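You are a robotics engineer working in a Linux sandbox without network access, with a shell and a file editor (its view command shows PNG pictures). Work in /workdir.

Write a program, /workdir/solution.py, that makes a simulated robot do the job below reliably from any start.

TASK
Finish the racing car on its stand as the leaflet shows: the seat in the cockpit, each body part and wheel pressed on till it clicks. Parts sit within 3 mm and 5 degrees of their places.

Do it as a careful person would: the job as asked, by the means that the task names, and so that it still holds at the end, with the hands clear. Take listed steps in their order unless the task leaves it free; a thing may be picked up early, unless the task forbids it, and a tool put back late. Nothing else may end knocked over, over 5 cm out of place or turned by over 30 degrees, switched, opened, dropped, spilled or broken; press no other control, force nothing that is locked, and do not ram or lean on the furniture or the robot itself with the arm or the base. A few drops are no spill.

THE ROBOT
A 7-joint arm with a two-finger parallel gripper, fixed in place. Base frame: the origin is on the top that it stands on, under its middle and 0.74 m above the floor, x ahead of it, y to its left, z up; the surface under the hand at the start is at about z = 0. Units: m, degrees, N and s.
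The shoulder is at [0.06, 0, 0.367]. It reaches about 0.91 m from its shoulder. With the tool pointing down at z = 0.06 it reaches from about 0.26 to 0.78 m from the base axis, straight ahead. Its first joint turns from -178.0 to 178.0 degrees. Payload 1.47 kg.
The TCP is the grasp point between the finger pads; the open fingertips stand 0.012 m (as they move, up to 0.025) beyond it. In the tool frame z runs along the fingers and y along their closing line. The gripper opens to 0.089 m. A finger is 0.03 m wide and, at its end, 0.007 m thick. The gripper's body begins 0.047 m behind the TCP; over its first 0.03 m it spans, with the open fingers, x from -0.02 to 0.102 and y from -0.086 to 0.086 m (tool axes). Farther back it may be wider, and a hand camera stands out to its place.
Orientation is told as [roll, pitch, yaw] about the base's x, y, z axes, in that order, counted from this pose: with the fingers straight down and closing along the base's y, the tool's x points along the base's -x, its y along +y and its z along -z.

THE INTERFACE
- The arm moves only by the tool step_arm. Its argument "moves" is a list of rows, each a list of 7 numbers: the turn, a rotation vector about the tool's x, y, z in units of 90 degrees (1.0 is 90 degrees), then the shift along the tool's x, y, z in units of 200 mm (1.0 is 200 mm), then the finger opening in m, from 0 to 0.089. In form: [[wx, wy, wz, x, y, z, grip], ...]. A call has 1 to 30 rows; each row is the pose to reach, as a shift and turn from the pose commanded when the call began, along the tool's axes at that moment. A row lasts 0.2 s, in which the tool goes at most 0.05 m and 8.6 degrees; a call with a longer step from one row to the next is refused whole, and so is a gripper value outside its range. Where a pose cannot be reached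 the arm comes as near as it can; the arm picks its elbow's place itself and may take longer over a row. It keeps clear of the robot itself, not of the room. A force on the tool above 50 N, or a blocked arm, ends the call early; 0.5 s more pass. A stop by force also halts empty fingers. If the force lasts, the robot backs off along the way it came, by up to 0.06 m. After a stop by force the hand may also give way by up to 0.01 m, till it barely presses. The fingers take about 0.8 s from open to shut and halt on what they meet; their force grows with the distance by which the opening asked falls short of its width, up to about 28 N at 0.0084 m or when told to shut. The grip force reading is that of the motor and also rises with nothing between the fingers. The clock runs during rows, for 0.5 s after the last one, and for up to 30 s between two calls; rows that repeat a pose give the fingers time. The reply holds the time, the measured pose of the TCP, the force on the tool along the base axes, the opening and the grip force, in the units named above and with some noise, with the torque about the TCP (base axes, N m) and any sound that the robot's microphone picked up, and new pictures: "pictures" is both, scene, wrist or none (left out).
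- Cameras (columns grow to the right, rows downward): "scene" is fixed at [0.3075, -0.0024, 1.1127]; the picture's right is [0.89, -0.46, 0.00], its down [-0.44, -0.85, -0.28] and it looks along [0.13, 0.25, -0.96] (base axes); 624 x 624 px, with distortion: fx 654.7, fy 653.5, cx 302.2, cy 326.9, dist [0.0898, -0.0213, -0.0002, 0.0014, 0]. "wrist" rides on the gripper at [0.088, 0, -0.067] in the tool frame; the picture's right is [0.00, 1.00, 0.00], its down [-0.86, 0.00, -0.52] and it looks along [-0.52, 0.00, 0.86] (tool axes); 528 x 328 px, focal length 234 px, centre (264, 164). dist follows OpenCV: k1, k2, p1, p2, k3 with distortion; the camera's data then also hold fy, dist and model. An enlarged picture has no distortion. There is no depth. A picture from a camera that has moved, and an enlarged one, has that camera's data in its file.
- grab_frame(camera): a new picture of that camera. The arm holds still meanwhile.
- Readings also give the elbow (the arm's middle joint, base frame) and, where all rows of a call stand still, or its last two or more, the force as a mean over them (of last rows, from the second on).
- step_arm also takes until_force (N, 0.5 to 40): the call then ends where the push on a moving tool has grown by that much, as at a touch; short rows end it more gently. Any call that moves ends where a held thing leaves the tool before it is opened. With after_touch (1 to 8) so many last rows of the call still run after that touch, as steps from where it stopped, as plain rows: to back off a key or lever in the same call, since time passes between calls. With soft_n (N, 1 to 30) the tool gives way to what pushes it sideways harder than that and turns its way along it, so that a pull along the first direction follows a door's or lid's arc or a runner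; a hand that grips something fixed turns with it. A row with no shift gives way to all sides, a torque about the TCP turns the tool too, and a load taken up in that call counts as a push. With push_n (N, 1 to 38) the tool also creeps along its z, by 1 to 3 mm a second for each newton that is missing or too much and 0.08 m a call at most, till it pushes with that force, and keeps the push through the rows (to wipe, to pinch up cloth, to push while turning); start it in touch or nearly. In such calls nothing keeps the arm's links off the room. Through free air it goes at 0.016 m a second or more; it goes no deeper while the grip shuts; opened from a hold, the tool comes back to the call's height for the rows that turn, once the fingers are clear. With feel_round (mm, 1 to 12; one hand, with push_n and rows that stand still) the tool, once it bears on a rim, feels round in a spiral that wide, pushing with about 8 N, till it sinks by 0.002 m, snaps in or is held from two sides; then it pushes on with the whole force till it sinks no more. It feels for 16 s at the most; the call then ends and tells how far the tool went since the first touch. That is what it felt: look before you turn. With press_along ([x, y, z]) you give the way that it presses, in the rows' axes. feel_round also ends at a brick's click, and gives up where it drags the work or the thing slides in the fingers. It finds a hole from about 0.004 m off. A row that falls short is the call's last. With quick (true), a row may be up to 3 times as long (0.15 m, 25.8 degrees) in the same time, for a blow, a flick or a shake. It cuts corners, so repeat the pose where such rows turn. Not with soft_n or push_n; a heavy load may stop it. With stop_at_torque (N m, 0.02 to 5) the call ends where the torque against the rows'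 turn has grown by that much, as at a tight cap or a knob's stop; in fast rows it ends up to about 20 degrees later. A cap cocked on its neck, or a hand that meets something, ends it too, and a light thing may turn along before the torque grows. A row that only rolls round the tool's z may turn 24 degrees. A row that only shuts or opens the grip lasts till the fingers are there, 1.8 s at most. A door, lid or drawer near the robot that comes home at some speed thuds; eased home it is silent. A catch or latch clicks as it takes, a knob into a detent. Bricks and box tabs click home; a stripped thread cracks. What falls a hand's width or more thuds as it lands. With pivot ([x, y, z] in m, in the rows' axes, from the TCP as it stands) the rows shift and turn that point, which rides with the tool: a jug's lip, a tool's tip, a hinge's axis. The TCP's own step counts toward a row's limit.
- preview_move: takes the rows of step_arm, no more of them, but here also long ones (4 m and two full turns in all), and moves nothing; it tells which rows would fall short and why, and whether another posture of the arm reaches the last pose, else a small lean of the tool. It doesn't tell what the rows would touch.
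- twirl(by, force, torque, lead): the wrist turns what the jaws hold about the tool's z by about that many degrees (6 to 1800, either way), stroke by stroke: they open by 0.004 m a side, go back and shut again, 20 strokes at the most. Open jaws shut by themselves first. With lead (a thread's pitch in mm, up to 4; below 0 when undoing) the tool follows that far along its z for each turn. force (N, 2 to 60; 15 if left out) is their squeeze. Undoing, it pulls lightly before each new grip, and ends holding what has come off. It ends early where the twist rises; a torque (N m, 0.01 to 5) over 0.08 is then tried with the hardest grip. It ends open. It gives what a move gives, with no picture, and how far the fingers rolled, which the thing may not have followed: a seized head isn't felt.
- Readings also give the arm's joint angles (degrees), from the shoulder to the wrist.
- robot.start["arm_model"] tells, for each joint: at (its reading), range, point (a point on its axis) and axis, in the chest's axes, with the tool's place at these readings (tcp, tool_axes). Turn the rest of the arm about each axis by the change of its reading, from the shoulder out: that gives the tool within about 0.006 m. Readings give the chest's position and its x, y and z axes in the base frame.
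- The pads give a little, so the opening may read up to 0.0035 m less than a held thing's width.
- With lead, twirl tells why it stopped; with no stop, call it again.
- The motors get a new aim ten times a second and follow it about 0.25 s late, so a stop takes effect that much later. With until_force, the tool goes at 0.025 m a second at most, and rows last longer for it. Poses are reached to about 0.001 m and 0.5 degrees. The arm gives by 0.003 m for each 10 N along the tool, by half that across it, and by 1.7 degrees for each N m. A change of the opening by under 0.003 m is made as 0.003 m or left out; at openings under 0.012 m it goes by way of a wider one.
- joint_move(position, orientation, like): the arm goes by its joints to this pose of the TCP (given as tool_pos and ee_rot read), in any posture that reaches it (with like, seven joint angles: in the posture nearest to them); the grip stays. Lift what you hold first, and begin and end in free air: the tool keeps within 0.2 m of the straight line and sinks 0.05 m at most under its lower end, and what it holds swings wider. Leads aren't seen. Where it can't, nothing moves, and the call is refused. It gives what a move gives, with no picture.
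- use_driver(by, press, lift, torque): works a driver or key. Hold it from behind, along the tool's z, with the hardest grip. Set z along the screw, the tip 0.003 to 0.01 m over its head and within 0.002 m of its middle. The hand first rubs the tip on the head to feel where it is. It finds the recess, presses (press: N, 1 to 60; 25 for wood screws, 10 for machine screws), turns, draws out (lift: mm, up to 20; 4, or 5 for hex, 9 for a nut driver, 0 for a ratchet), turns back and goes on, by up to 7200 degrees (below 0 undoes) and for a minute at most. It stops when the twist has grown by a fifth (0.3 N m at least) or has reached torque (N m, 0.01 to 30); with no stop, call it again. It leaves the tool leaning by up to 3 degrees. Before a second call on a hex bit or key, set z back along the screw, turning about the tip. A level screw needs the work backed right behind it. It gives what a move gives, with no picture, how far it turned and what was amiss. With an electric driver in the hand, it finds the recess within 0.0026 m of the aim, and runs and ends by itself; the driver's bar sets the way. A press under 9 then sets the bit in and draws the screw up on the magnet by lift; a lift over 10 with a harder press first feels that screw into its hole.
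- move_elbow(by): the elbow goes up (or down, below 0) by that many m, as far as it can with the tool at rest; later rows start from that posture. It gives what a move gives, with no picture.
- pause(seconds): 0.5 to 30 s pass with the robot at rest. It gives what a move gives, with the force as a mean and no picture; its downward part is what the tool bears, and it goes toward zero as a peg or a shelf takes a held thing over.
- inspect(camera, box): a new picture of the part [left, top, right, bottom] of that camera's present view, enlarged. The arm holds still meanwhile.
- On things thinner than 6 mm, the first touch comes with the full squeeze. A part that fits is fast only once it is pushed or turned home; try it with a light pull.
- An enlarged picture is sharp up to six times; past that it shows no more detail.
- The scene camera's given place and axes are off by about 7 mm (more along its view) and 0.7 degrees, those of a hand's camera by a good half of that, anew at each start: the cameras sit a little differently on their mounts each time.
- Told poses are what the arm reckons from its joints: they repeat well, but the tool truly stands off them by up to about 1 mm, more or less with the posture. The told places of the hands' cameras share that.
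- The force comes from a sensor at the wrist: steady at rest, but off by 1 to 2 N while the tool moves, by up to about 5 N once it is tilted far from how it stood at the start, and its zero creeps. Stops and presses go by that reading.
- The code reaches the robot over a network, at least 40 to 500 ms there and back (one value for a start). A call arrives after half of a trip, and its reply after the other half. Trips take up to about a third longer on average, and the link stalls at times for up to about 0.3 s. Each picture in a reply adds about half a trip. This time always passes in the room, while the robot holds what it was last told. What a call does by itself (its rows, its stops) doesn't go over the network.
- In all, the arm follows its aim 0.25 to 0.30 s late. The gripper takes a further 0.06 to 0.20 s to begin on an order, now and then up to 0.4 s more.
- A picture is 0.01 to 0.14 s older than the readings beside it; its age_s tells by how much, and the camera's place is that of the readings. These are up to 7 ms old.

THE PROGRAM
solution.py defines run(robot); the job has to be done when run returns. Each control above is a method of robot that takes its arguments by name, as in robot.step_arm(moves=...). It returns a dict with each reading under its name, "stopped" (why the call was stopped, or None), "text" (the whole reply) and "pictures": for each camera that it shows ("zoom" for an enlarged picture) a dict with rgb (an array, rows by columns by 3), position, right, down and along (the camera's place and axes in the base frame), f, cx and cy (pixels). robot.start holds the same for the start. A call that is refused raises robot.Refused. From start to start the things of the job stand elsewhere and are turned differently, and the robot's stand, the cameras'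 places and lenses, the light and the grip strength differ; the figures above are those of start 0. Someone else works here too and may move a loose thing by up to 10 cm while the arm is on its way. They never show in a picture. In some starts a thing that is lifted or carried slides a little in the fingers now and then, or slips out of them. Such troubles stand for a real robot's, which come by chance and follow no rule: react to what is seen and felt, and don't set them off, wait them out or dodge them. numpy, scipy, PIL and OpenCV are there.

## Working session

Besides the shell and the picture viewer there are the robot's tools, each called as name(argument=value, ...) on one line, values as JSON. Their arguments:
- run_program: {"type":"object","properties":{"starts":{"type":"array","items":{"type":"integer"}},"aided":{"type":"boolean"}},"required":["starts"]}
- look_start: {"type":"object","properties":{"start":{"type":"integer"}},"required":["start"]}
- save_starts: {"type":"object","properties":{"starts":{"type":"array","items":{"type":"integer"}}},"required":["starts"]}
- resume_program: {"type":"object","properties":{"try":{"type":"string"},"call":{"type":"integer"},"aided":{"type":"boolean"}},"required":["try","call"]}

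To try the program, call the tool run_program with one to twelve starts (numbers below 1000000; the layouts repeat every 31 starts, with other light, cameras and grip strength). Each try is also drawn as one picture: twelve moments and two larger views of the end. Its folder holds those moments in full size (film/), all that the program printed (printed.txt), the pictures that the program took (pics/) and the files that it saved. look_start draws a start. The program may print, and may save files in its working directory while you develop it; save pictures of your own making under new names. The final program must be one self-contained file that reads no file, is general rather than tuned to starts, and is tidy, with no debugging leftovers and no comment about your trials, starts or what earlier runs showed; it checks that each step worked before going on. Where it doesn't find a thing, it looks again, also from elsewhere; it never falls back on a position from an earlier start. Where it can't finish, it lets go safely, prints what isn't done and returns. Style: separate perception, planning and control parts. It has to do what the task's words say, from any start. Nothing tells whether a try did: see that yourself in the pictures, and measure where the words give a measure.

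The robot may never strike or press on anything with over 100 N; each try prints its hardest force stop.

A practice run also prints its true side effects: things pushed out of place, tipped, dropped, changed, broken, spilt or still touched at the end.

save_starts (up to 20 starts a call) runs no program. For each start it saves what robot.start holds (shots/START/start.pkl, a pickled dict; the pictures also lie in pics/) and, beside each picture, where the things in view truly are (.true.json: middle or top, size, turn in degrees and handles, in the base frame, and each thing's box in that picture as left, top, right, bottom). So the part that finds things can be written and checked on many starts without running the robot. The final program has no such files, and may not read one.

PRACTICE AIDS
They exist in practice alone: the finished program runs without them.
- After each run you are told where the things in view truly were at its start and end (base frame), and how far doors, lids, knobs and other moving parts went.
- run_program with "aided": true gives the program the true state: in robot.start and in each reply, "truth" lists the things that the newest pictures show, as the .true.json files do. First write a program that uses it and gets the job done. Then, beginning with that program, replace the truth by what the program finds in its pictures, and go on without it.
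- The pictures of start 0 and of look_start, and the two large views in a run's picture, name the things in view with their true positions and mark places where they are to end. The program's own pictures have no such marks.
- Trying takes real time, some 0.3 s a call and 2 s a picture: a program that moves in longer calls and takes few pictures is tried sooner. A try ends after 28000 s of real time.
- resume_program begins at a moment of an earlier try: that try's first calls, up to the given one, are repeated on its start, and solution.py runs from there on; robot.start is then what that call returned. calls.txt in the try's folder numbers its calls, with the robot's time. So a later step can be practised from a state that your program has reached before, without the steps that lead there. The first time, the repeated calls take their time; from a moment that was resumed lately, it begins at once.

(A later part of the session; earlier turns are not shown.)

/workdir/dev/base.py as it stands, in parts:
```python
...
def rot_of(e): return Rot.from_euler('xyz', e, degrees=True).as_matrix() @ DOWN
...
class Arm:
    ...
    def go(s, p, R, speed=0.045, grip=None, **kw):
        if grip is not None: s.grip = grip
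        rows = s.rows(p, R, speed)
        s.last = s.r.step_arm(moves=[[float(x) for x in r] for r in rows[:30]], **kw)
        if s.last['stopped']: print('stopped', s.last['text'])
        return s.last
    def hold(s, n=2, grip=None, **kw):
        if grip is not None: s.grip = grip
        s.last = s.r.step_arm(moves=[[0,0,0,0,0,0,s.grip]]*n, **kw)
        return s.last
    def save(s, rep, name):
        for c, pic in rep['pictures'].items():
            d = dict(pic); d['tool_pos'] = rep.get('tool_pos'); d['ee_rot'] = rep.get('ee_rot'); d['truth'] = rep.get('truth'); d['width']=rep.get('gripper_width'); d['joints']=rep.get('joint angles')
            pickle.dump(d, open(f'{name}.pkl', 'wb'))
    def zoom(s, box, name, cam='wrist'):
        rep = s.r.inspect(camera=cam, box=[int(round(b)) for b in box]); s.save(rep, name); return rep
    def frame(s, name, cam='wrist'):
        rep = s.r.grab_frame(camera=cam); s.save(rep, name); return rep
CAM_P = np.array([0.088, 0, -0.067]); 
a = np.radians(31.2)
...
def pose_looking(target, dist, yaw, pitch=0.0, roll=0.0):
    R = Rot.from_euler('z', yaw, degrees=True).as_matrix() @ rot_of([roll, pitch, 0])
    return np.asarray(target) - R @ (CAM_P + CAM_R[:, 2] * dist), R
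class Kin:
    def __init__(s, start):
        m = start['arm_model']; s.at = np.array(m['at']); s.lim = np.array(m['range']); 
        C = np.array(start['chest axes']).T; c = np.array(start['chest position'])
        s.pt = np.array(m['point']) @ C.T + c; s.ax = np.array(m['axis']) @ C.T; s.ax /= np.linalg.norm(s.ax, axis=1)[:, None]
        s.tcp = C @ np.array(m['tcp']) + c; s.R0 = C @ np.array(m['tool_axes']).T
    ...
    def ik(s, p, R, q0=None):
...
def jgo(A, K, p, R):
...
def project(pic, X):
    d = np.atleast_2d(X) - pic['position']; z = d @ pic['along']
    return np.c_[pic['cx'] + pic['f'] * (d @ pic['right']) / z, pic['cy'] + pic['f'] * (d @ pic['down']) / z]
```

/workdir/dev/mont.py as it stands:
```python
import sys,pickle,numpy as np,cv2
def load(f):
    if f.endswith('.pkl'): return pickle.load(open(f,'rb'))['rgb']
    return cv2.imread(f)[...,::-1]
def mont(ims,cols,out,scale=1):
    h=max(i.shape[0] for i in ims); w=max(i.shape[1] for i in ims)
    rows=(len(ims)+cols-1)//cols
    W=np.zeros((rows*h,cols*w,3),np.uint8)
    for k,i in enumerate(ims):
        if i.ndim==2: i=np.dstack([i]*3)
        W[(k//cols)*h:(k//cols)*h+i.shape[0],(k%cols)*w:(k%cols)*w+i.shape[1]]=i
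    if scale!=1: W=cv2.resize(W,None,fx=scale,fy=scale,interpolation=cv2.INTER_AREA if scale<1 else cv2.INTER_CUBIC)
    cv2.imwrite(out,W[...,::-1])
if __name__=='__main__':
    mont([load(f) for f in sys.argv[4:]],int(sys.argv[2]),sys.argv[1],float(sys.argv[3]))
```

run_program(starts=[25], aided=true)

```text
start 25: the program ran to its end; ended at 99 s after 96 calls; force stops 0; side effects: none; picture: runs/005_start25/film.png
truly, at the start (base frame, m): racing seat middle [0.62, 0.177, 0.018], turned 100.0 degrees; front aerofoil middle [0.219, 0.264, 0.008], turned -94.0 degrees; nose cone middle [0.5, 0.306, 0.009], turned -165.0 degrees; left side pod middle [0.301, 0.296, 0.012], turned -23.0 degrees; right side pod middle [0.295, 0.143, 0.012], turned -73.0 degrees; engine cowl middle [0.069, 0.432, 0.018], turned 137.0 degrees; tail spoiler middle [0.628, 0.29, 0.021], turned -179.0 degrees; yellow-ringed slick tyre middle [0.256, 0.375, 0.024], turned 0.0 degrees; red-ringed slick tyre middle [0.18, 0.375, 0.024], turned 0.0 degrees; yellow-ringed slick tyre middle [0.584, 0.375, 0.024], turned 0.0 degrees; red-ringed slick tyre middle [0.66, 0.375, 0.024], turned 0.0 degrees
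truly, at the end (base frame, m): racing seat middle [0.62, 0.177, 0.018], turned 100.0 degrees; front aerofoil middle [0.219, 0.264, 0.008], turned -94.0 degrees; nose cone middle [0.5, 0.306, 0.009], turned -165.0 degrees; left side pod middle [0.301, 0.296, 0.012], turned -23.0 degrees; right side pod middle [0.295, 0.143, 0.012], turned -73.0 degrees; engine cowl middle [0.069, 0.432, 0.018], turned 137.0 degrees; tail spoiler middle [0.628, 0.29, 0.021], turned -179.0 degrees; yellow-ringed slick tyre middle [0.256, 0.375, 0.024], turned 0.0 degrees; red-ringed slick tyre middle [0.18, 0.375, 0.024], turned 0.0 degrees; yellow-ringed slick tyre middle [0.584, 0.375, 0.024], turned 0.0 degrees; red-ringed slick tyre middle [0.66, 0.375, 0.024], turned 0.0 degrees; car leaflet middle [0.371, 0.564, 0.133], turned 3.0 degrees
dict_keys(['racing seat0', 'front aerofoil1', 'nose cone2', 'left side pod3', 'right side pod4', 'engine cowl5', 'tail spoiler6', 'yellow-ringed slick tyre7', 'red-ringed slick tyre8', 'yellow-ringed slick tyre9', 'red-ringed slick tyre10'])
jgo [  31.   37.   -0.   86.   15.   84. -154.] [29.1, 37.1, 2.7, 86.2, 14.0, 84.1, -153.3] 2.5 None
jgo [  42.   10.    0.  128.   -0.   43. -138.] [39.3, 9.8, 3.1, 127.8, -0.5, 42.2, -137.2] 10.0 None
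jgo [ 50.  -0.   0. 145. -47.  26. -88.] [47.1, -0.4, 3.1, 145.3, -47.1, 26.2, -88.6] 17.7 None
jgo [ 43.  12.   0. 125.  -0.  43. -92.] [42.5, 11.5, 0.6, 125.3, -0.4, 43.1, -91.6] 25.5 None
jgo [ 49.   2.   0. 144. -62.  26. 104.] [52.6, 1.4, -3.5, 143.9, -61.3, 26.2, 103.2] 36.3 None
jgo [ 40.  14.   0. 122.  -0.  44.  40.] [39.3, 13.8, 0.7, 122.2, -0.5, 44.1, 40.5] 44.3 None
jgo [31. 35. -0. 88. 13. 79. 26.] [31.8, 35.0, -0.6, 88.6, 13.5, 78.4, 26.1] 51.7 None
jgo [ 39.  12.   0. 125.  -0.  43.  84.] [40.4, 12.1, -1.0, 124.6, 0.2, 43.4, 84.2] 61.2 None
jgo [ 53.  35.   0.  91. -18.  81. 150.] [53.5, 34.4, -0.8, 90.8, -18.1, 80.8, 149.7] 69.5 None
jgo [ 40.  10.   0. 127.  -0.  43. 130.] [38.5, 10.2, 1.3, 127.1, -0.2, 42.8, 129.9] 77.0 None
jgo [ 30.   2.  -0. 142.  45.  31.  82.] [26.7, 2.0, 2.9, 141.7, 44.9, 31.4, 81.7] 84.7 None
jgo [ 41.   9.   0. 128.  -0.  42. 171.] [39.7, 9.3, 1.2, 128.2, -0.1, 42.5, 170.7] 93.4 None
```

```bash
cd /workdir; R=runs/005_start25; python3 dev/mont.py v/a.png 3 1 $R/c00_z?.pkl $R/c02_z?.pkl  $R/c06_z?.pkl $R/c10_z?.pkl
```

```text
(no output)
```

View /workdir/v/a.png

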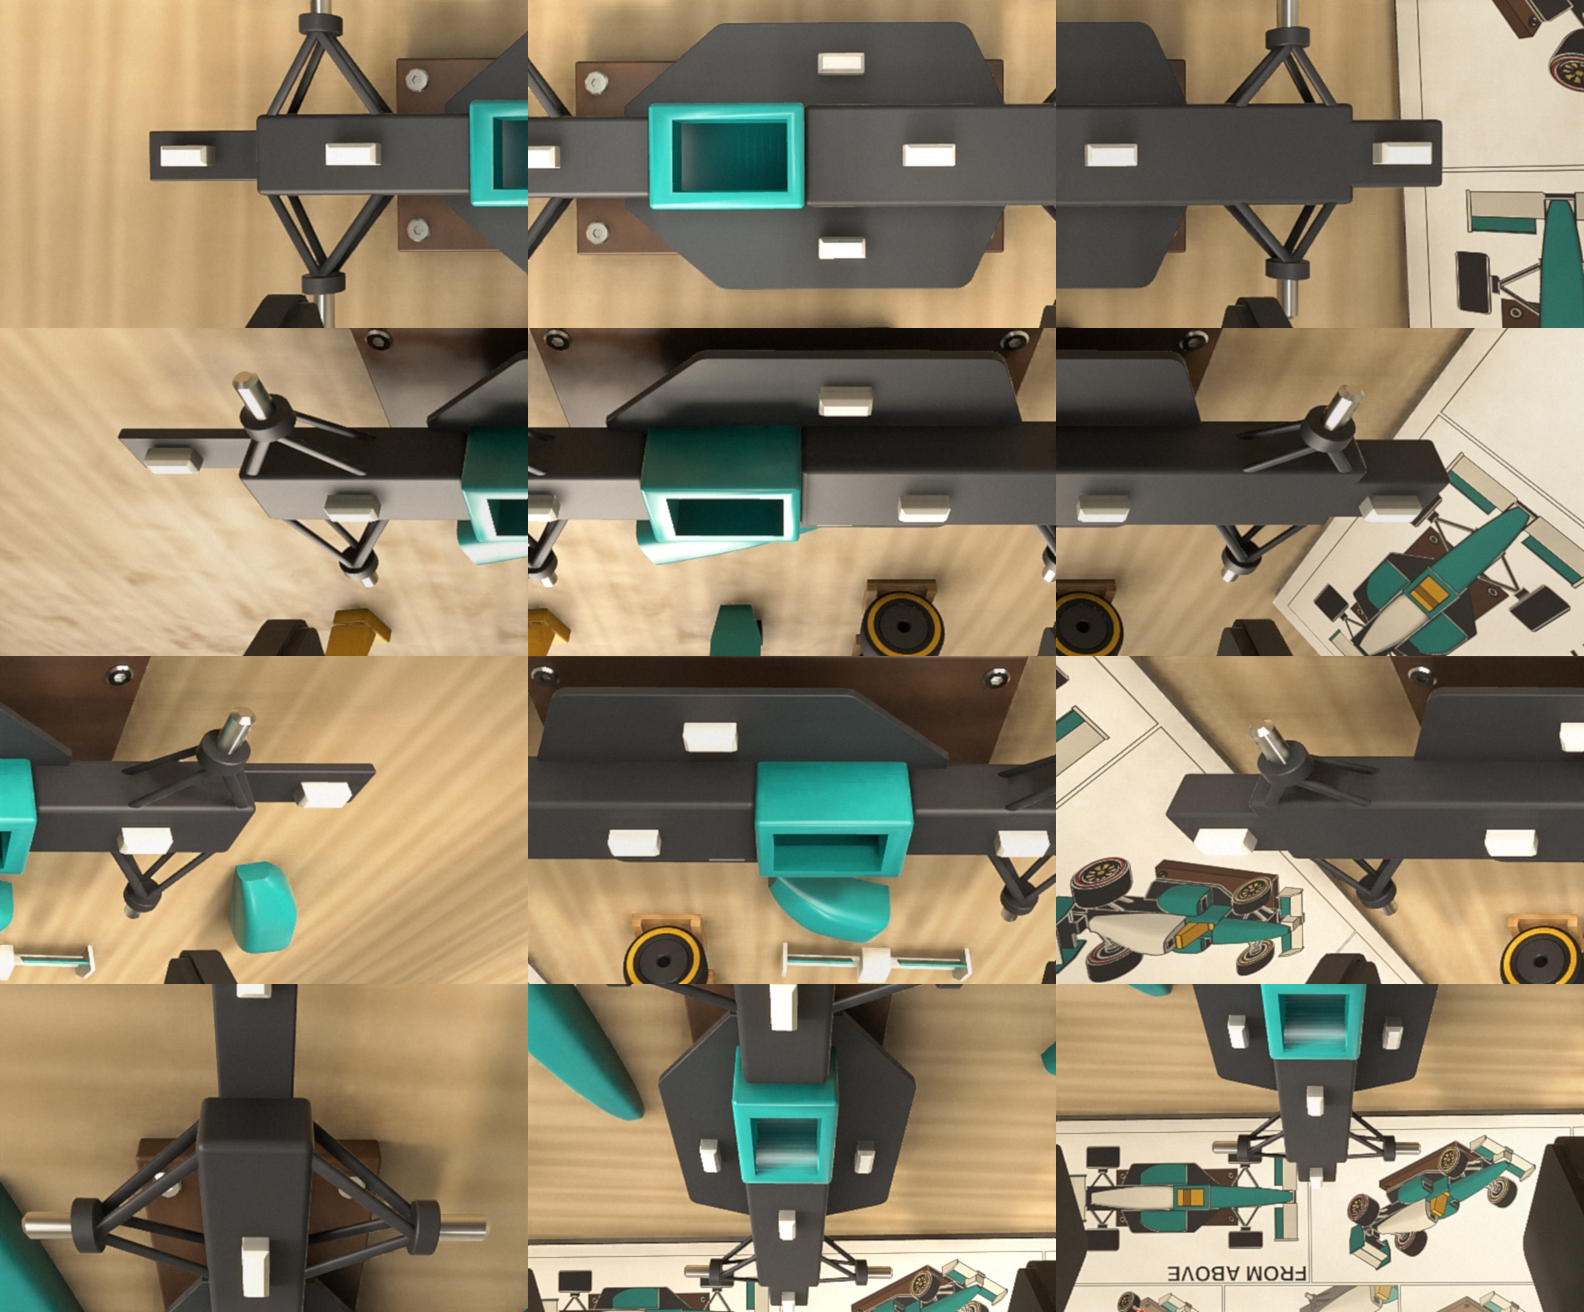

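```bash
cd /workdir; cat dev/base.py > solution.py; cat >> solution.py <<'EOF'
def run(robot):
    A = Arm(robot); K = Kin(robot.start)
    T = robot.start['truth']['things'] if isinstance(robot.start['truth'],dict) else robot.start['truth']
    pickle.dump(T, open('truth.pkl','wb'))
    def up():
        if A.p[2] < 0.18: A.go([A.p[0], A.p[1], 0.2], A.R)
    def visit(c, dist, yaw, pitch):
        p, R = pose_looking(c, dist, yaw, pitch)
        if K.ik(p, R)[1] > 0.002: return False
        if np.hypot(*(p + R @ CAM_P)[:2] - [0.06,0]) < 0.17 or (p + R @ CAM_P)[1] > 0.47: return False
        up()
        if not jgo(A, K, np.r_[p[:2], max(p[2],0.2)], R): return False
        A.go(p, R); A.hold(2); return True
    for i, t in enumerate(T):
        if 'leaflet' in t['name'] or i in (7, 8): continue
        c = np.array(t['centre']); half = 0.5*np.linalg.norm(t['size']) * 1.1
        views = [(0,31),(0,-25),(45,-5),(90,-25),(90,31),(135,-5),(180,-25),(225,-5),(270,-25),(315,-5)]
        az = np.degrees(np.arctan2(c[1], c[0]-0.06))
        views.sort(key=lambda v: (az - v[0] - t['yaw']) % 360)
        for yaw, pitch in views:
            if visit(c, 0.21 if pitch > -20 else 0.23, yaw + t['yaw'], pitch):
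                name = f'p{i}_{yaw:03d}_{pitch}'
                pic = A.frame(name + '_w')['pictures']['wrist']
                u, v = project(pic, c)[0]; h = max(28, half / 0.21 * 234 + 4); w = h * 1.61
                A.zoom([u - w, v - h, u + w, v + h], name + '_z')
    up()
EOF
```

```text
(no output)
```

run_program(starts=[17], aided=true)

```text
start 17: the program ran to its end; ended at 446 s after 462 calls; force stops 0; side effects: none; picture: runs/006_start17/film.png
truly, at the start (base frame, m): racing seat middle [0.529, 0.261, 0.018], turned -90.0 degrees; front aerofoil middle [0.248, 0.306, 0.008], turned -67.0 degrees; nose cone middle [0.563, 0.17, 0.009], turned 70.0 degrees; left side pod middle [0.143, 0.254, 0.012], turned -81.0 degrees; right side pod middle [0.456, 0.039, 0.012], turned 104.0 degrees; engine cowl middle [0.459, 0.173, 0.018], turned -25.0 degrees; tail spoiler middle [0.336, 0.02, 0.021], turned 155.0 degrees; yellow-ringed slick tyre middle [0.156, 0.325, 0.024], turned 0.0 degrees; red-ringed slick tyre middle [0.08, 0.325, 0.024], turned 0.0 degrees; yellow-ringed slick tyre middle [0.484, 0.325, 0.024], turned 0.0 degrees; red-ringed slick tyre middle [0.56, 0.325, 0.024], turned 0.0 degrees
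truly, at the end (base frame, m): racing seat middle [0.529, 0.261, 0.018], turned -90.0 degrees; nose cone middle [0.563, 0.17, 0.009], turned 70.0 degrees; engine cowl middle [0.459, 0.173, 0.018], turned -25.0 degrees; tail spoiler middle [0.336, 0.02, 0.021], turned 155.0 degrees; yellow-ringed slick tyre middle [0.156, 0.325, 0.024], turned 0.0 degrees; red-ringed slick tyre middle [0.08, 0.325, 0.024], turned 0.0 degrees; yellow-ringed slick tyre middle [0.484, 0.325, 0.024], turned 0.0 degrees; red-ringed slick tyre middle [0.56, 0.325, 0.024], turned 0.0 degrees; car leaflet middle [0.315, 0.507, 0.133], turned -5.0 degrees
 None
jgo [ 18.   5.  -0. 134.   8.  41.  82.] [19.0, 4.9, -1.5, 134.2, 7.9, 41.7, 81.6] 297.6 None
jgo [  9. -10.  -0. 156.  47.  28.  83.] [8.7, -10.3, 0.9, 155.6, 47.8, 28.1, 83.4] 302.4 None
jgo [ 34.  29.   0. 100. -16.  79. 156.] [35.0, 28.7, -0.9, 99.7, -15.2, 79.2, 155.7] 309.4 None
jgo [ 13. -29.   0. 167.  -8.  41. -91.] [14.3, -28.8, -1.1, 166.9, -8.3, 41.5, -90.6] 318.3 None
jgo [ 27.  -0.   0. 140. -17.  62. -27.] [23.7, -0.5, 3.0, 139.6, -17.4, 62.0, -27.6] 323.5 None
jgo [ -24.  -30.   -0.  170.   44.   48. -122.] [-24.7, -29.9, 0.1, 170.4, 43.5, 48.5, -121.6] 329.4 None
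jgo [  6. -16.   0. 155.  -2.  45. -12.] [6.0, -16.0, 0.4, 155.7, -1.6, 45.1, -12.4] 335.6 None
jgo [ -7.   7.  -0. 129.   8.  67.  13.] [-1.8, 7.5, -5.4, 129.3, 8.8, 67.7, 12.5] 340.1 None
jgo [ -4. -22.  -0. 162.   7.  43.  61.] [-5.0, -22.3, 0.6, 161.6, 7.2, 43.0, 60.3] 345.1 None
jgo [-31. -32.  -0. 170.  34.  50.  60.] [-30.6, -31.7, -0.4, 170.0, 33.2, 49.5, 60.5] 349.6 None
jgo [  29.   51.    0.   62.   14.   95. -154.] [27.2, 51.4, 2.6, 61.7, 12.7, 94.3, -152.7] 357.7 None
jgo [ 47.   5.  -0. 139. -46.  25. -93.] [45.0, 5.0, 2.0, 139.2, -47.2, 25.4, -91.8] 364.8 None
jgo [ 42.  20.  -0. 113.  -7.  47. -88.] [43.7, 20.5, -1.4, 112.6, -6.2, 47.0, -88.5] 369.7 None
jgo [38. 29. -0. 97. -1. 58. -7.] [37.7, 29.5, 0.6, 97.4, -1.1, 58.1, -6.0] 375.3 None
jgo [28. 56.  0. 52. 11. 94. 26.] [28.0, 56.4, -0.3, 51.8, 11.8, 94.3, 26.6] 380.3 None
jgo [ 33.  22.   0. 109.   6.  50.  73.] [32.9, 22.2, -0.2, 109.6, 6.5, 49.3, 73.3] 385.6 None
jgo [ 23.  10.   0. 131.  41.  36.  80.] [22.6, 10.2, 0.6, 130.5, 40.9, 36.2, 80.5] 390.2 None
jgo [ 49.  45.  -0.  74. -20.  86. 145.] [50.1, 44.5, -1.4, 74.0, -19.0, 86.0, 144.3] 395.5 None
jgo [ 37.  13.   0. 124.   1.  37. 171.] [37.7, 13.5, -0.9, 124.1, 1.5, 37.5, 170.6] 400.6 None
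jgo [  40.   13.   -0.  129.  -42.   24. -103.] [38.5, 13.3, 1.6, 129.1, -42.9, 23.8, -102.3] 409.9 None
jgo [ 37.  30.  -0.  97.  -6.  52. -94.] [35.7, 30.5, 2.0, 97.2, -7.4, 52.0, -92.7] 415.0 None
jgo [ 34.  42.  -0.  77.  -1.  66. -11.] [33.5, 41.8, 0.6, 77.3, -1.5, 65.8, -10.3] 420.9 None
jgo [29. 34.  0. 91.  6. 57. 70.] [29.0, 34.2, -0.5, 90.7, 6.2, 56.6, 70.3] 426.6 None
jgo [ 19.  21.   0. 115.  37.  42.  82.] [18.1, 21.4, 1.2, 114.7, 36.7, 41.1, 81.9] 431.6 None
jgo [ 45.  61.  -0.  46. -22.  96. 137.] [45.5, 60.8, -1.8, 46.0, -20.0, 95.7, 136.2] 437.1 None
jgo [ 32.  24.   0. 109.   2.  42. 166.] [33.7, 23.6, -1.8, 109.0, 2.8, 42.6, 165.0] 442.3 None
```

```bash
cd /workdir; R=runs/006_start17; ls $R/*_z.pkl | sed 's/.*\///;s/_z.pkl//' | tr '\n' ' '; python3 dev/mont.py v/a.png 5 0.72 $(ls $R/p0_*_z.pkl | head -10) $R/p6_*_z.pkl $R/p1_*_z.pkl; python3 dev/mont.py v/b.png 5 0.72 $R/p2_*_z.pkl $R/p4_*_z.pkl $R/p5_*_z.pkl
```

```text
p0_000_-25 p0_000_31 p0_045_-5 p0_090_-25 p0_090_31 p0_135_-5 p0_180_-25 p0_225_-5 p0_270_-25 p0_315_-5 p10_000_-25 p10_045_-5 p10_090_-25 p10_090_31 p10_135_-5 p10_225_-5 p10_315_-5 p1_000_31 p1_045_-5 p1_090_-25 p1_090_31 p1_135_-5 p1_180_-25 p1_225_-5 p1_270_-25 p1_315_-5 p2_000_-25 p2_000_31 p2_045_-5 p2_090_-25 p2_090_31 p2_135_-5 p2_180_-25 p2_225_-5 p2_270_-25 p2_315_-5 p3_000_-25 p3_045_-5 p3_090_-25 p3_090_31 p3_225_-5 p3_270_-25 p3_315_-5 p4_000_-25 p4_000_31 p4_045_-5 p4_090_-25 p4_090_31 p4_135_-5 p4_180_-25 p4_225_-5 p4_315_-5 p5_000_-25 p5_000_31 p5_090_-25 p5_090_31 p5_135_-5 p5_180_-25 p5_225_-5 p5_270_-25 p5_315_-5 p6_000_-25 p6_045_-5 p6_090_-25 p6_090_31 p6_135_-5 p6_270_-25 p6_315_-5 p9_000_-25 p9_000_31 p9_045_-5 p9_090_-25 p9_090_31 p9_135_-5 p9_180_-25 p9_225_-5 p9_315_-5 
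```

View /workdir/v/a.png

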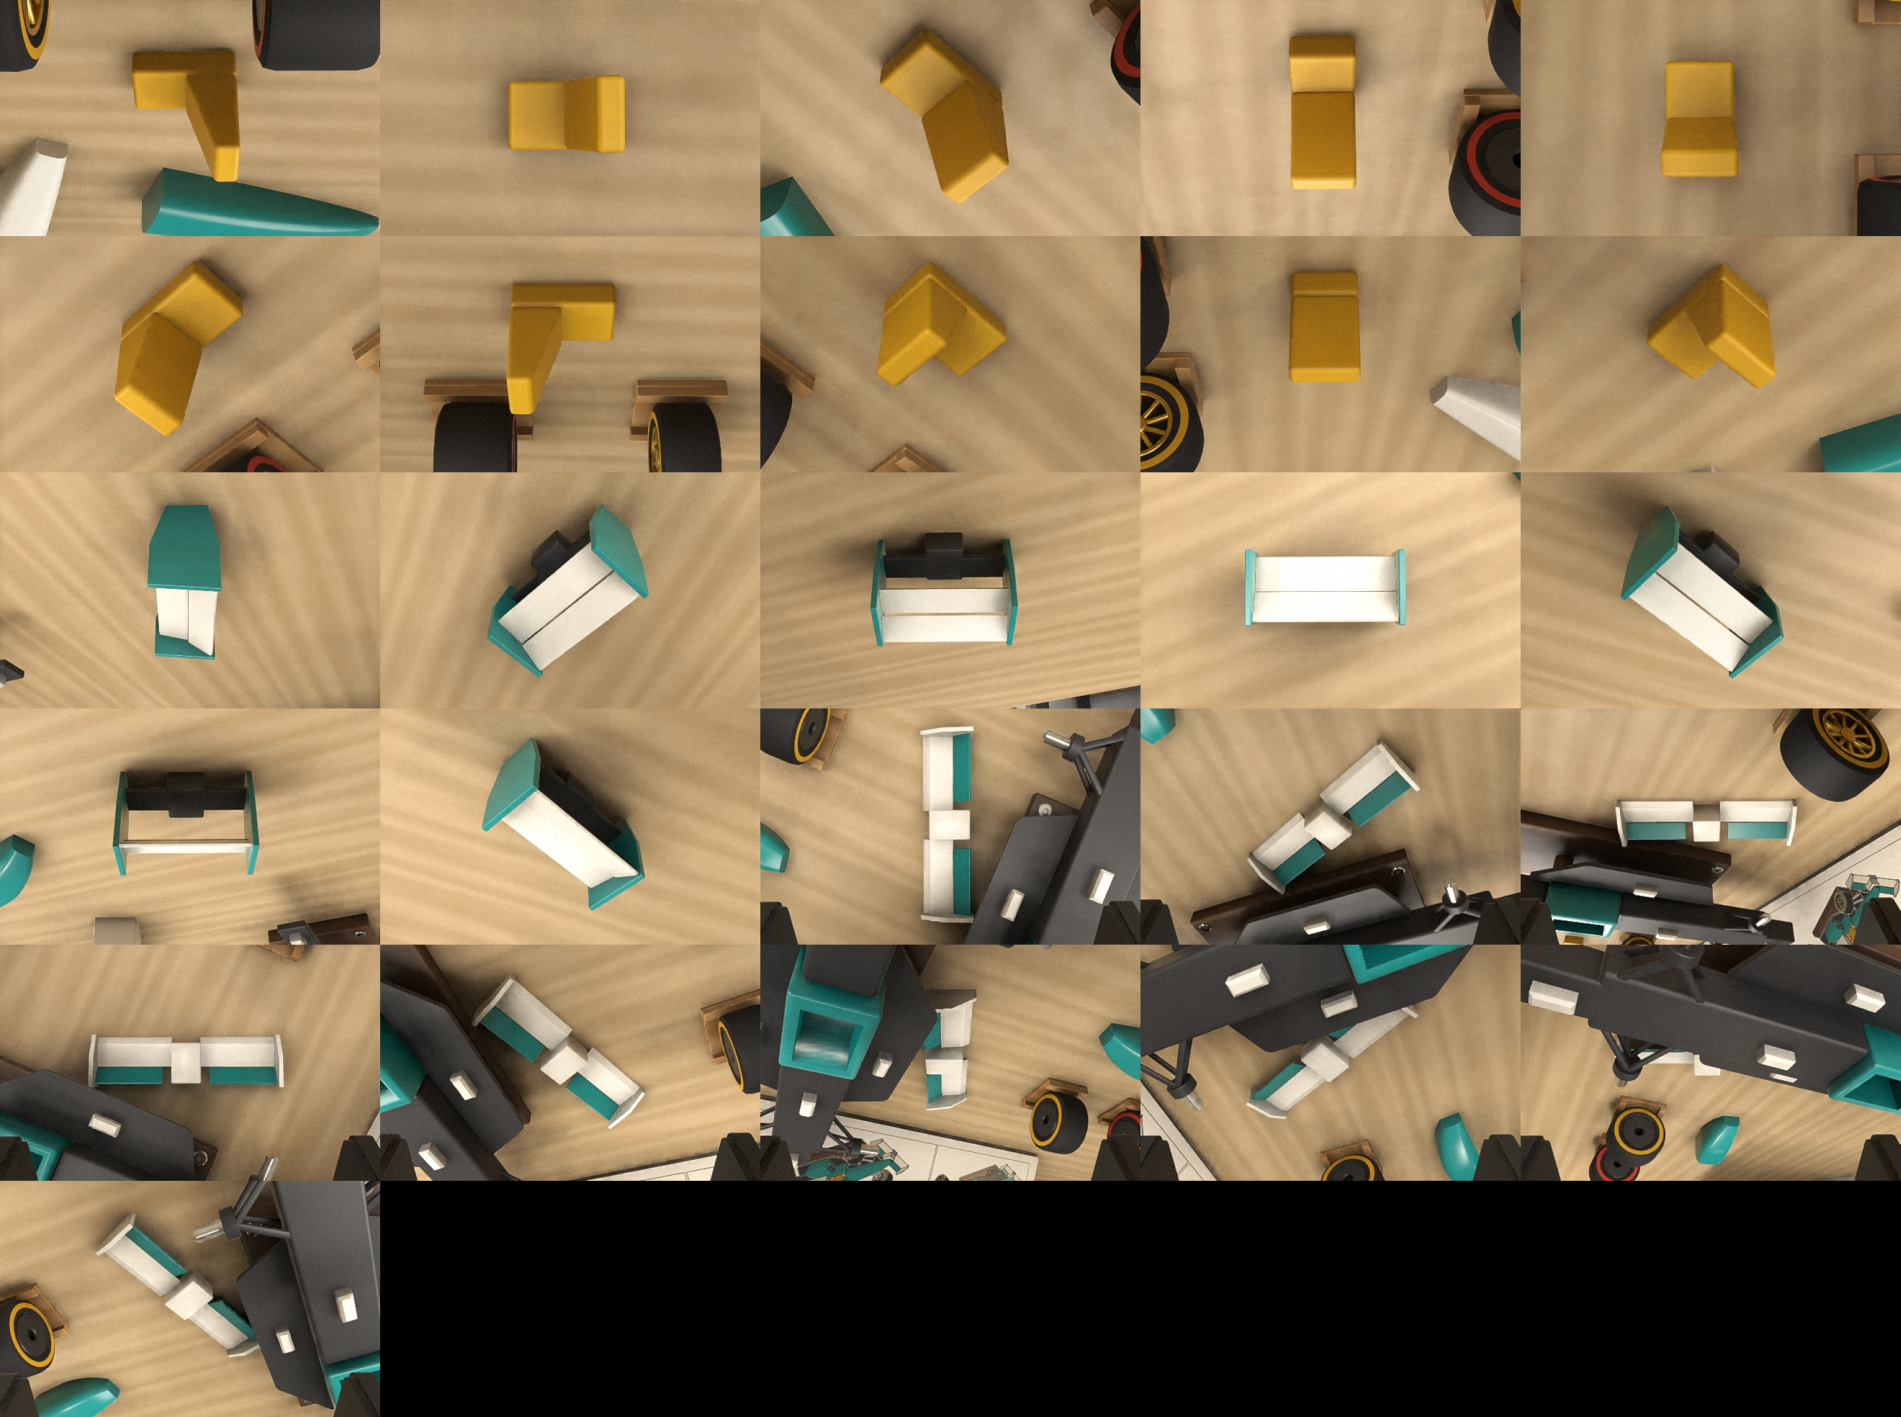

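View /workdir/v/b.png

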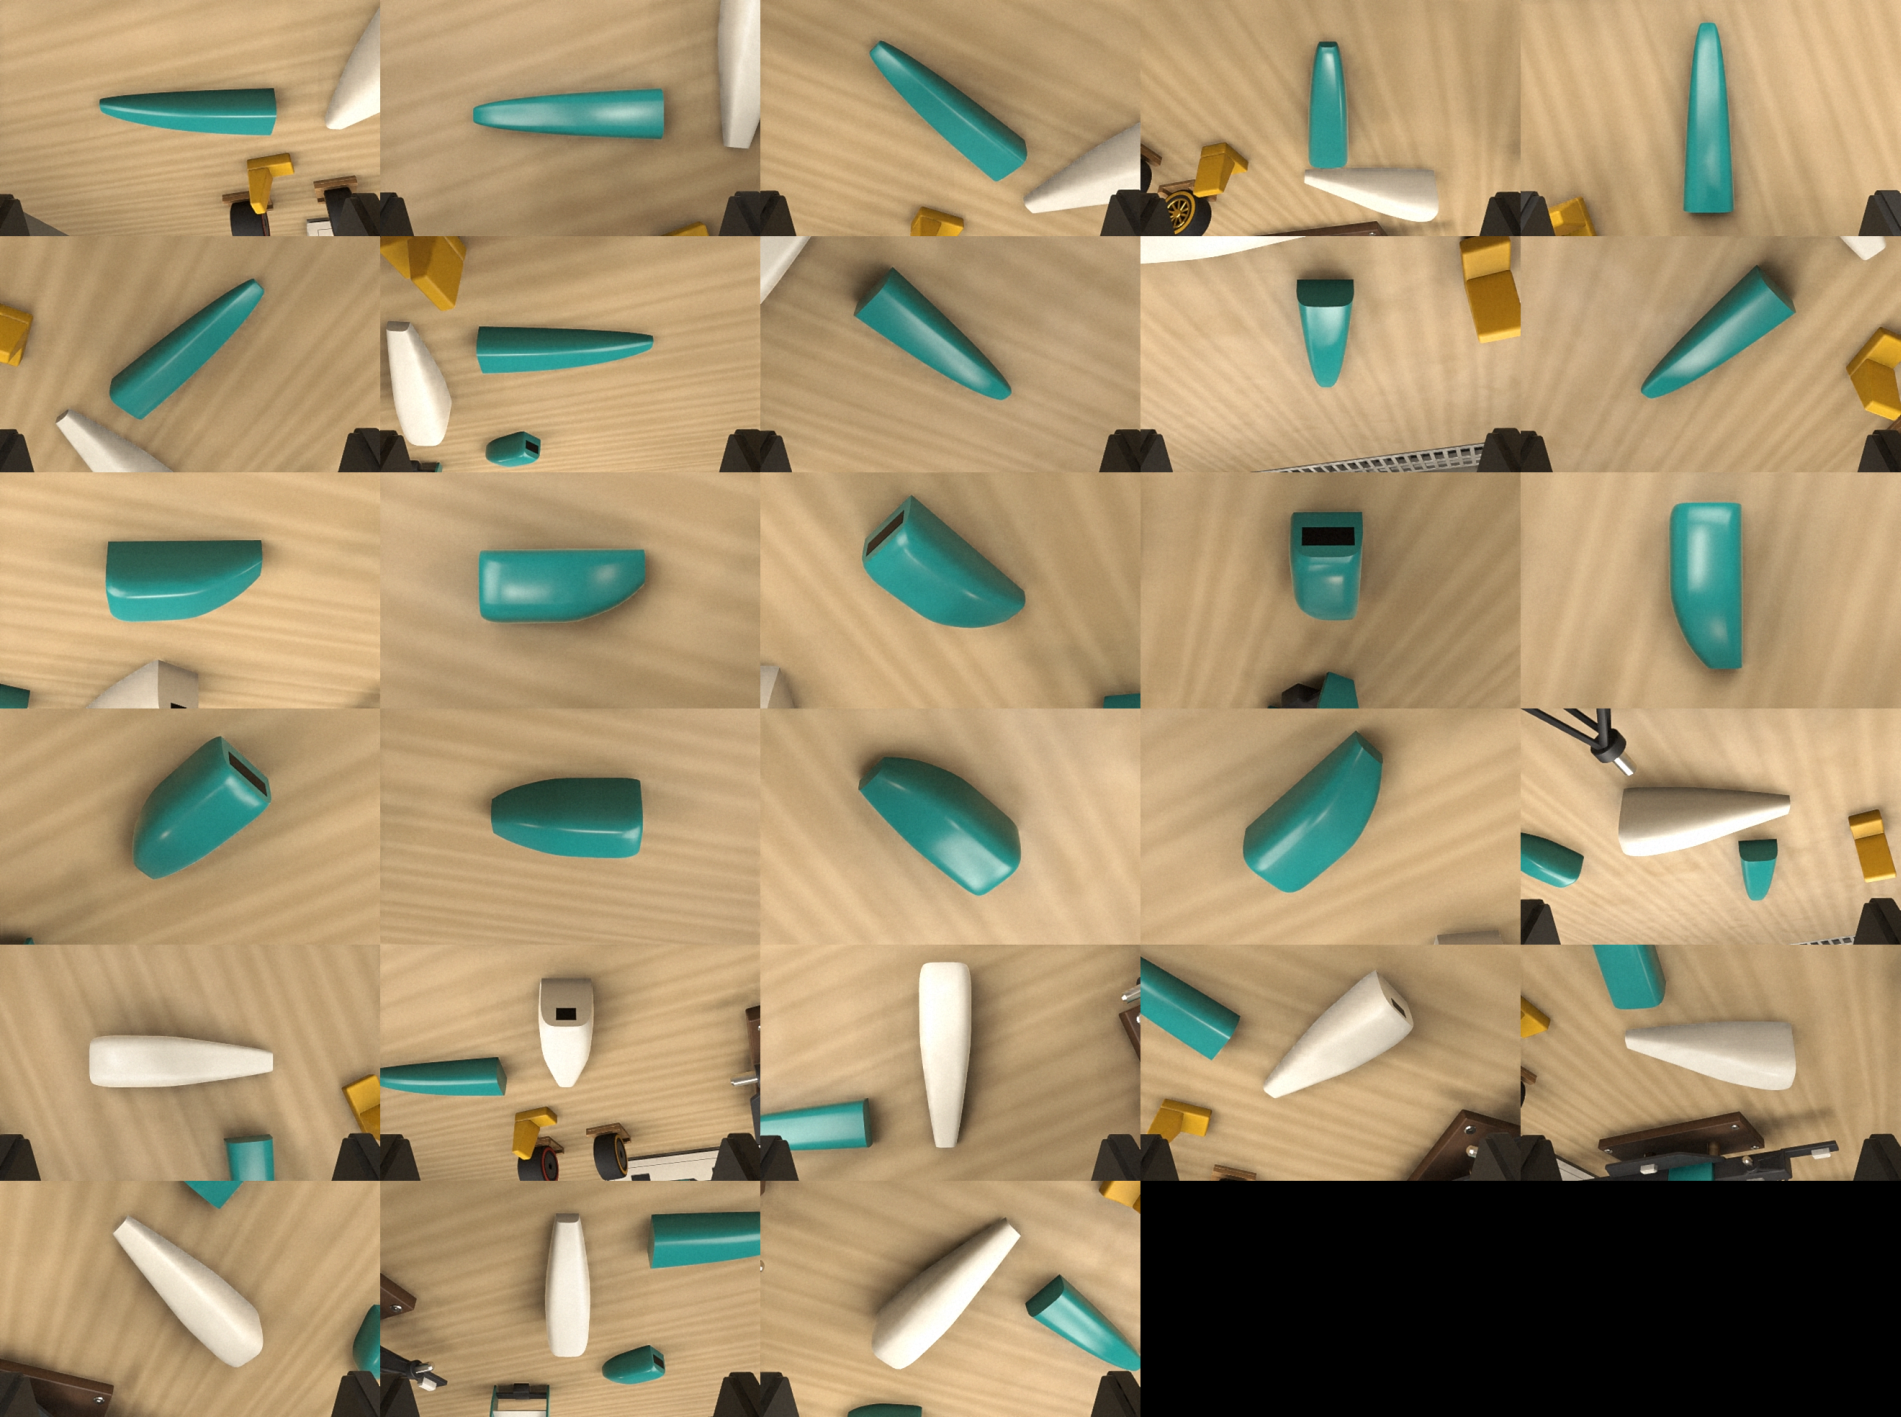

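```bash
cd /workdir/dev; cat > cal0.py <<'EOF'
import glob,pickle,numpy as np,cv2
from base import *
from scipy.optimize import least_squares
np.set_printoptions(precision=4,suppress=True,linewidth=200)
P=[pickle.load(open(f,'rb')) for f in sorted(glob.glob('../runs/005_start25/c*_z*.pkl'))]
S=np.array([[0,-.125,.037],[0,-.07,.052],[.0275,.0145,.037],[-.0275,.0145,.037],[0,.037,.052],[0,.117,.052]])+[.42,.315,0]
def cam(p,x):
    R=np.c_[p['right'],p['down'],p['along']]
    return p['position']+R@x[:3], R@cv2.Rodrigues(x[3:6])[0]
def proj(p,x,X):
    c,R=cam(p,x); d=(X-c)@R; return d[...,:2]/d[...,2:]*p['f']+[p['cx'],p['cy']]
x=np.zeros(6)
for rad in (45,15,8):
    obs=[]
    for p in P:
        g=p['rgb'].astype(float); m=((g[...,2]>95)&(g[...,2]>0.75*g[...,0])&(g[...,0]>0.85*g[...,1])).astype(np.uint8)
        n,l,st,c=cv2.connectedComponentsWithStats(cv2.morphologyEx(m,cv2.MORPH_OPEN,np.ones((3,3))))
        for k,uv in enumerate(proj(p,x,S)):
            if not(35<uv[0]<493 and 30<uv[1]<298): continue
            ok=[i for i in range(1,n) if 500<st[i,4]<2000 and np.linalg.norm(c[i]-uv)<rad]
            if ok: obs.append((p,k,c[ok[0]]+0.5))
    def res(v): return np.concatenate([proj(p,v[:6],v[6:].reshape(-1,3)[k])-uv for p,k,uv in obs])
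    r=least_squares(res,np.r_[x,S.ravel()],loss='soft_l1',x_scale=0.001); x=r.x[:6]; S=r.x[6:].reshape(-1,3)
    print(len(obs),np.std(r.fun),np.median(abs(r.fun)),x[:3]*1000,np.degrees(x[3:]))
print((S-[.42,.375,0])*1000)
np.save('cal25.npy',x)
def ortho(ps,z,x0,x1,y0,y1,res=0.2):
    out=None
    Y,X=np.meshgrid(np.arange(y0,y1,res),np.arange(x0,x1,res))
    W=np.dstack([X/1000+.42,Y/1000+.375,np.full_like(X,z/1000)])
    for p in ps:
        uv=(proj(p,x,W)-0.5).astype(np.float32); im=cv2.remap(p['rgb'],uv[...,0],uv[...,1],cv2.INTER_LINEAR)
        ok=(uv[...,0]>0)&(uv[...,0]<527)&(uv[...,1]>0)&(uv[...,1]<327)
        if out is None: out=im
        else: out[ok]=im[ok]
    for v in range(int(np.ceil(y0/10))*10,y1,10):
        u=int((v-y0)/res); cv2.line(out,(u,0),(u,out.shape[0]),(255,0,255),1) if v%50==0 else cv2.line(out,(u,0),(u,12),(255,0,255),1); cv2.putText(out,str(v),(u+1,22),0,0.35,(0,0,255))
    for v in range(int(np.ceil(x0/10))*10,x1,10):
        u=int((v-x0)/res); cv2.line(out,(0,u),(12 if v else out.shape[1],u),(255,0,255),1); cv2.putText(out,str(v),(14,u+4),0,0.35,(0,0,255))
    return out
from mont import mont
mont([ortho([P[0],P[2],P[1]],z,-65,65,-210,85) for z in (46,)]+[ortho([P[12],P[14],P[13]],31,-65,65,-210,85)],1,'../v/a.png')
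EOF
python3 cal0.py
```

```text
68 7.574429947305556 0.7575725027266316 [  5.4024   3.1442 -53.7192] [ 0.1662 -0.3196  0.9183]
67 1.676470367353069 0.6426475411407182 [  5.3141   3.5665 -58.6932] [ 0.2386 -0.2841  0.8997]
66 1.2063006089591217 0.6528777627270017 [  5.475    3.6341 -60.3306] [ 0.2377 -0.3163  0.9403]
[[  -4.3386 -222.2383   36.0905]
 [  -2.808  -149.3647   57.1164]
 [  34.9172  -37.7832   36.0989]
 [ -36.7693  -36.6881   38.9975]
 [  -0.2261   -7.3352   56.32  ]
 [   1.4014   97.2428   55.9593]]
```

View /workdir/v/a.png

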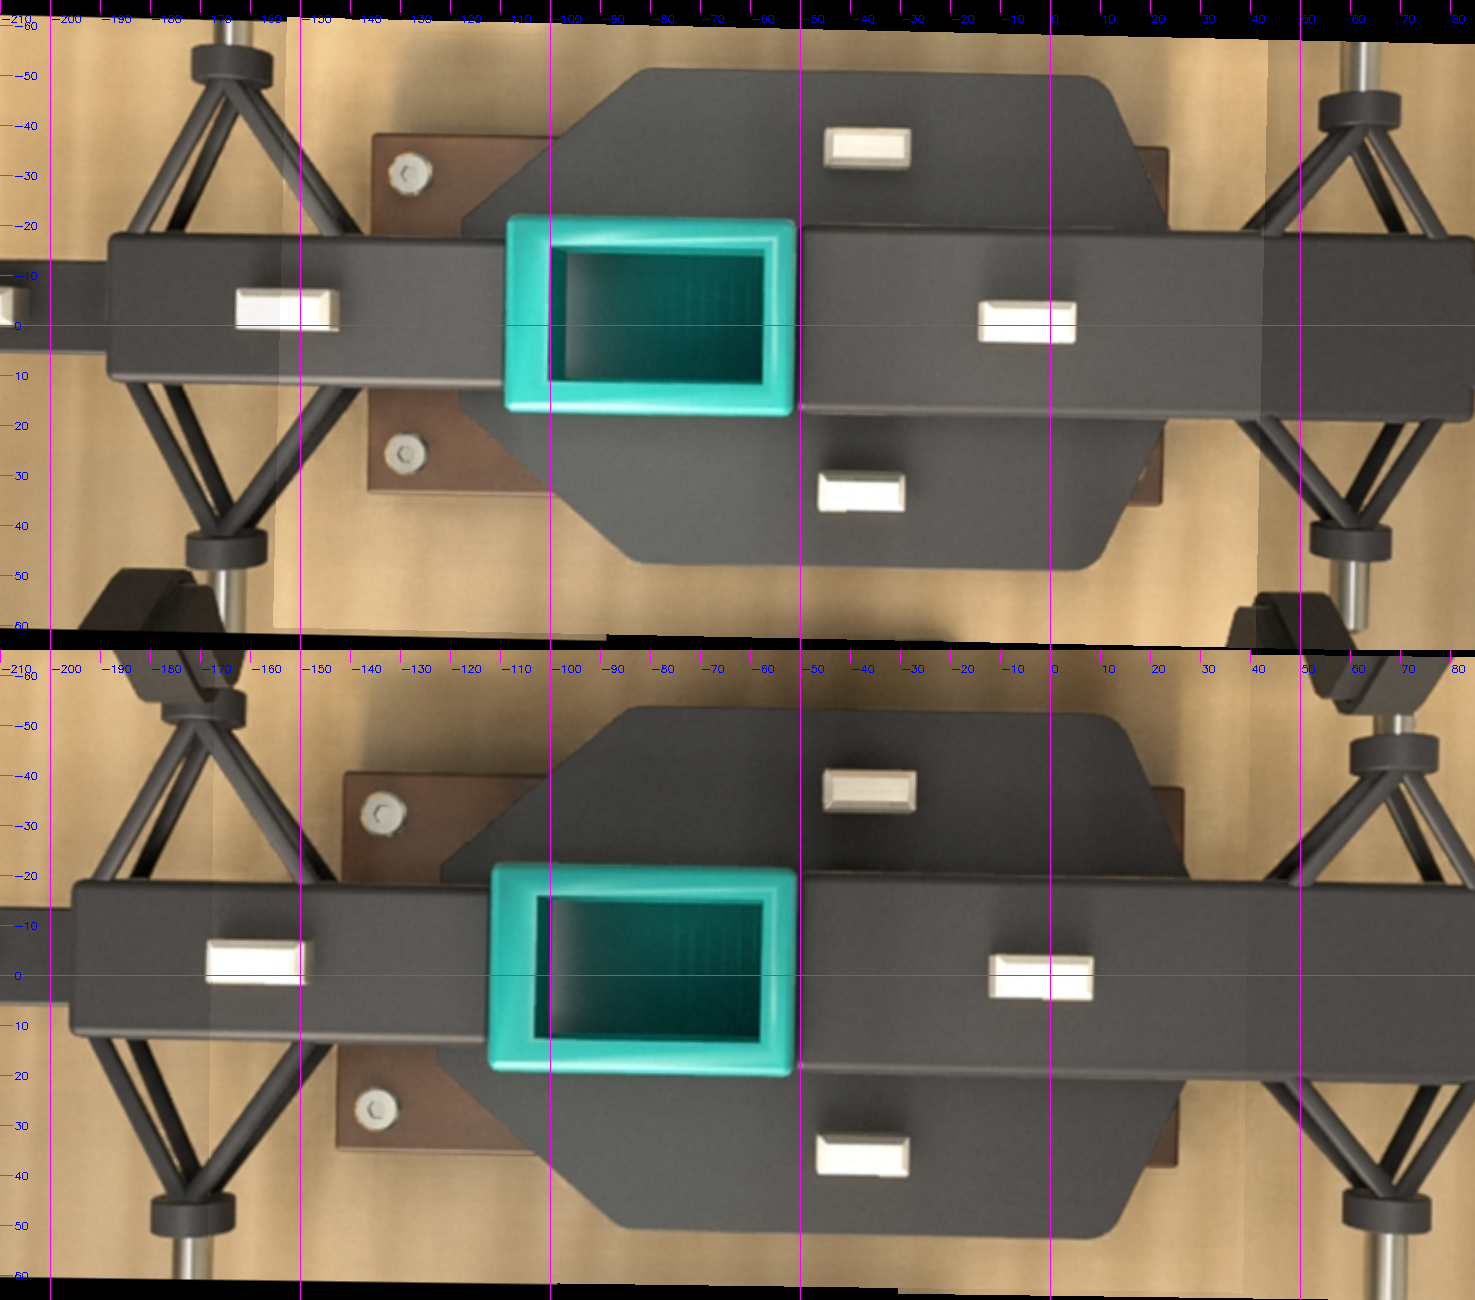

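```bash
cd /workdir; cat dev/base.py > solution.py; cat >> solution.py <<'EOF'
def run(robot):
    A = Arm(robot); K = Kin(robot.start)
    def up():
        if A.p[2] < 0.18: A.go([A.p[0], A.p[1], 0.2], A.R)
    def visit(c, dist, yaw, pitch, roll=0):
        p, R = pose_looking(c, dist, yaw, pitch, roll)
        if K.ik(p, R)[1] > 0.002: return False
        if np.hypot(*(p + R @ CAM_P)[:2] - [0.06,0]) < 0.17 or (p + R @ CAM_P)[1] > 0.42: return False
        up()
        if not jgo(A, K, np.r_[p[:2], max(p[2],0.2)], R): return False
        A.go(p, R); A.hold(2); return True
    c = np.array([0.32, 0.265, 0.045]); k = 0
    for dy, dist, yaw, pitch in [(0,.36,-20,31),(-.1,.17,-20,20),(.07,.17,-30,20),(-.03,.3,-90,10),(-.1,.16,-90,0),(0,.34,-180,20),(-.1,.17,-180,0),(0,.16,-180,0),(.07,.17,-180,20),(0,.22,-180,-35),(0,.33,-270,0),(-.09,.17,-270,-10),(0,.17,-270,10),(.08,.19,-270,0),(-.05,.26,-270,-38)]:
        if visit(c+[0,dy,0], dist, yaw, pitch):
            pic = A.frame(f'c{k:02d}_w')['pictures']['wrist']
            for j, d in enumerate([-0.1, 0, 0.1]):
                u, v = project(pic, c + [0, d, 0])[0]
                if not (20 < u < 508 and 20 < v < 300): continue
                w = min(264, 200*0.2/np.linalg.norm(c + [0, d, 0]-pic['position'])); h = w/1.61
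                u = np.clip(u, w/2, 528 - w/2); v = np.clip(v, h/2, 328 - h/2)
                A.zoom([u - w/2, v - h/2, u + w/2, v + h/2], f'c{k:02d}_z{j}')
        k += 1
    up()
    jgo(A, K, np.array([0.55,-0.05,0.2]), rot_of([0,0,-180])); A.go([0.55,-0.05,0.08], A.R)
    for g in (0.089,0.06,0.045,0.03,0.02,0.012,0.0):
        A.hold(5, grip=g); print(g, A.last['gripper_width'], A.last['finger_force'])
        A.frame(f'f{int(g*1000):02d}_w')
        A.zoom([164,190,364,314], f'f{int(g*1000):02d}_z')
    A.hold(5, grip=0.05)
    A.go([0.55,-0.05,0.03], A.R)
    A.go([0.55,-0.05,0.0], A.R, until_force=4); print(A.last['text'])
    A.go([0.55,-0.05,0.2], A.R)
EOF
```

```text
(no output)
```

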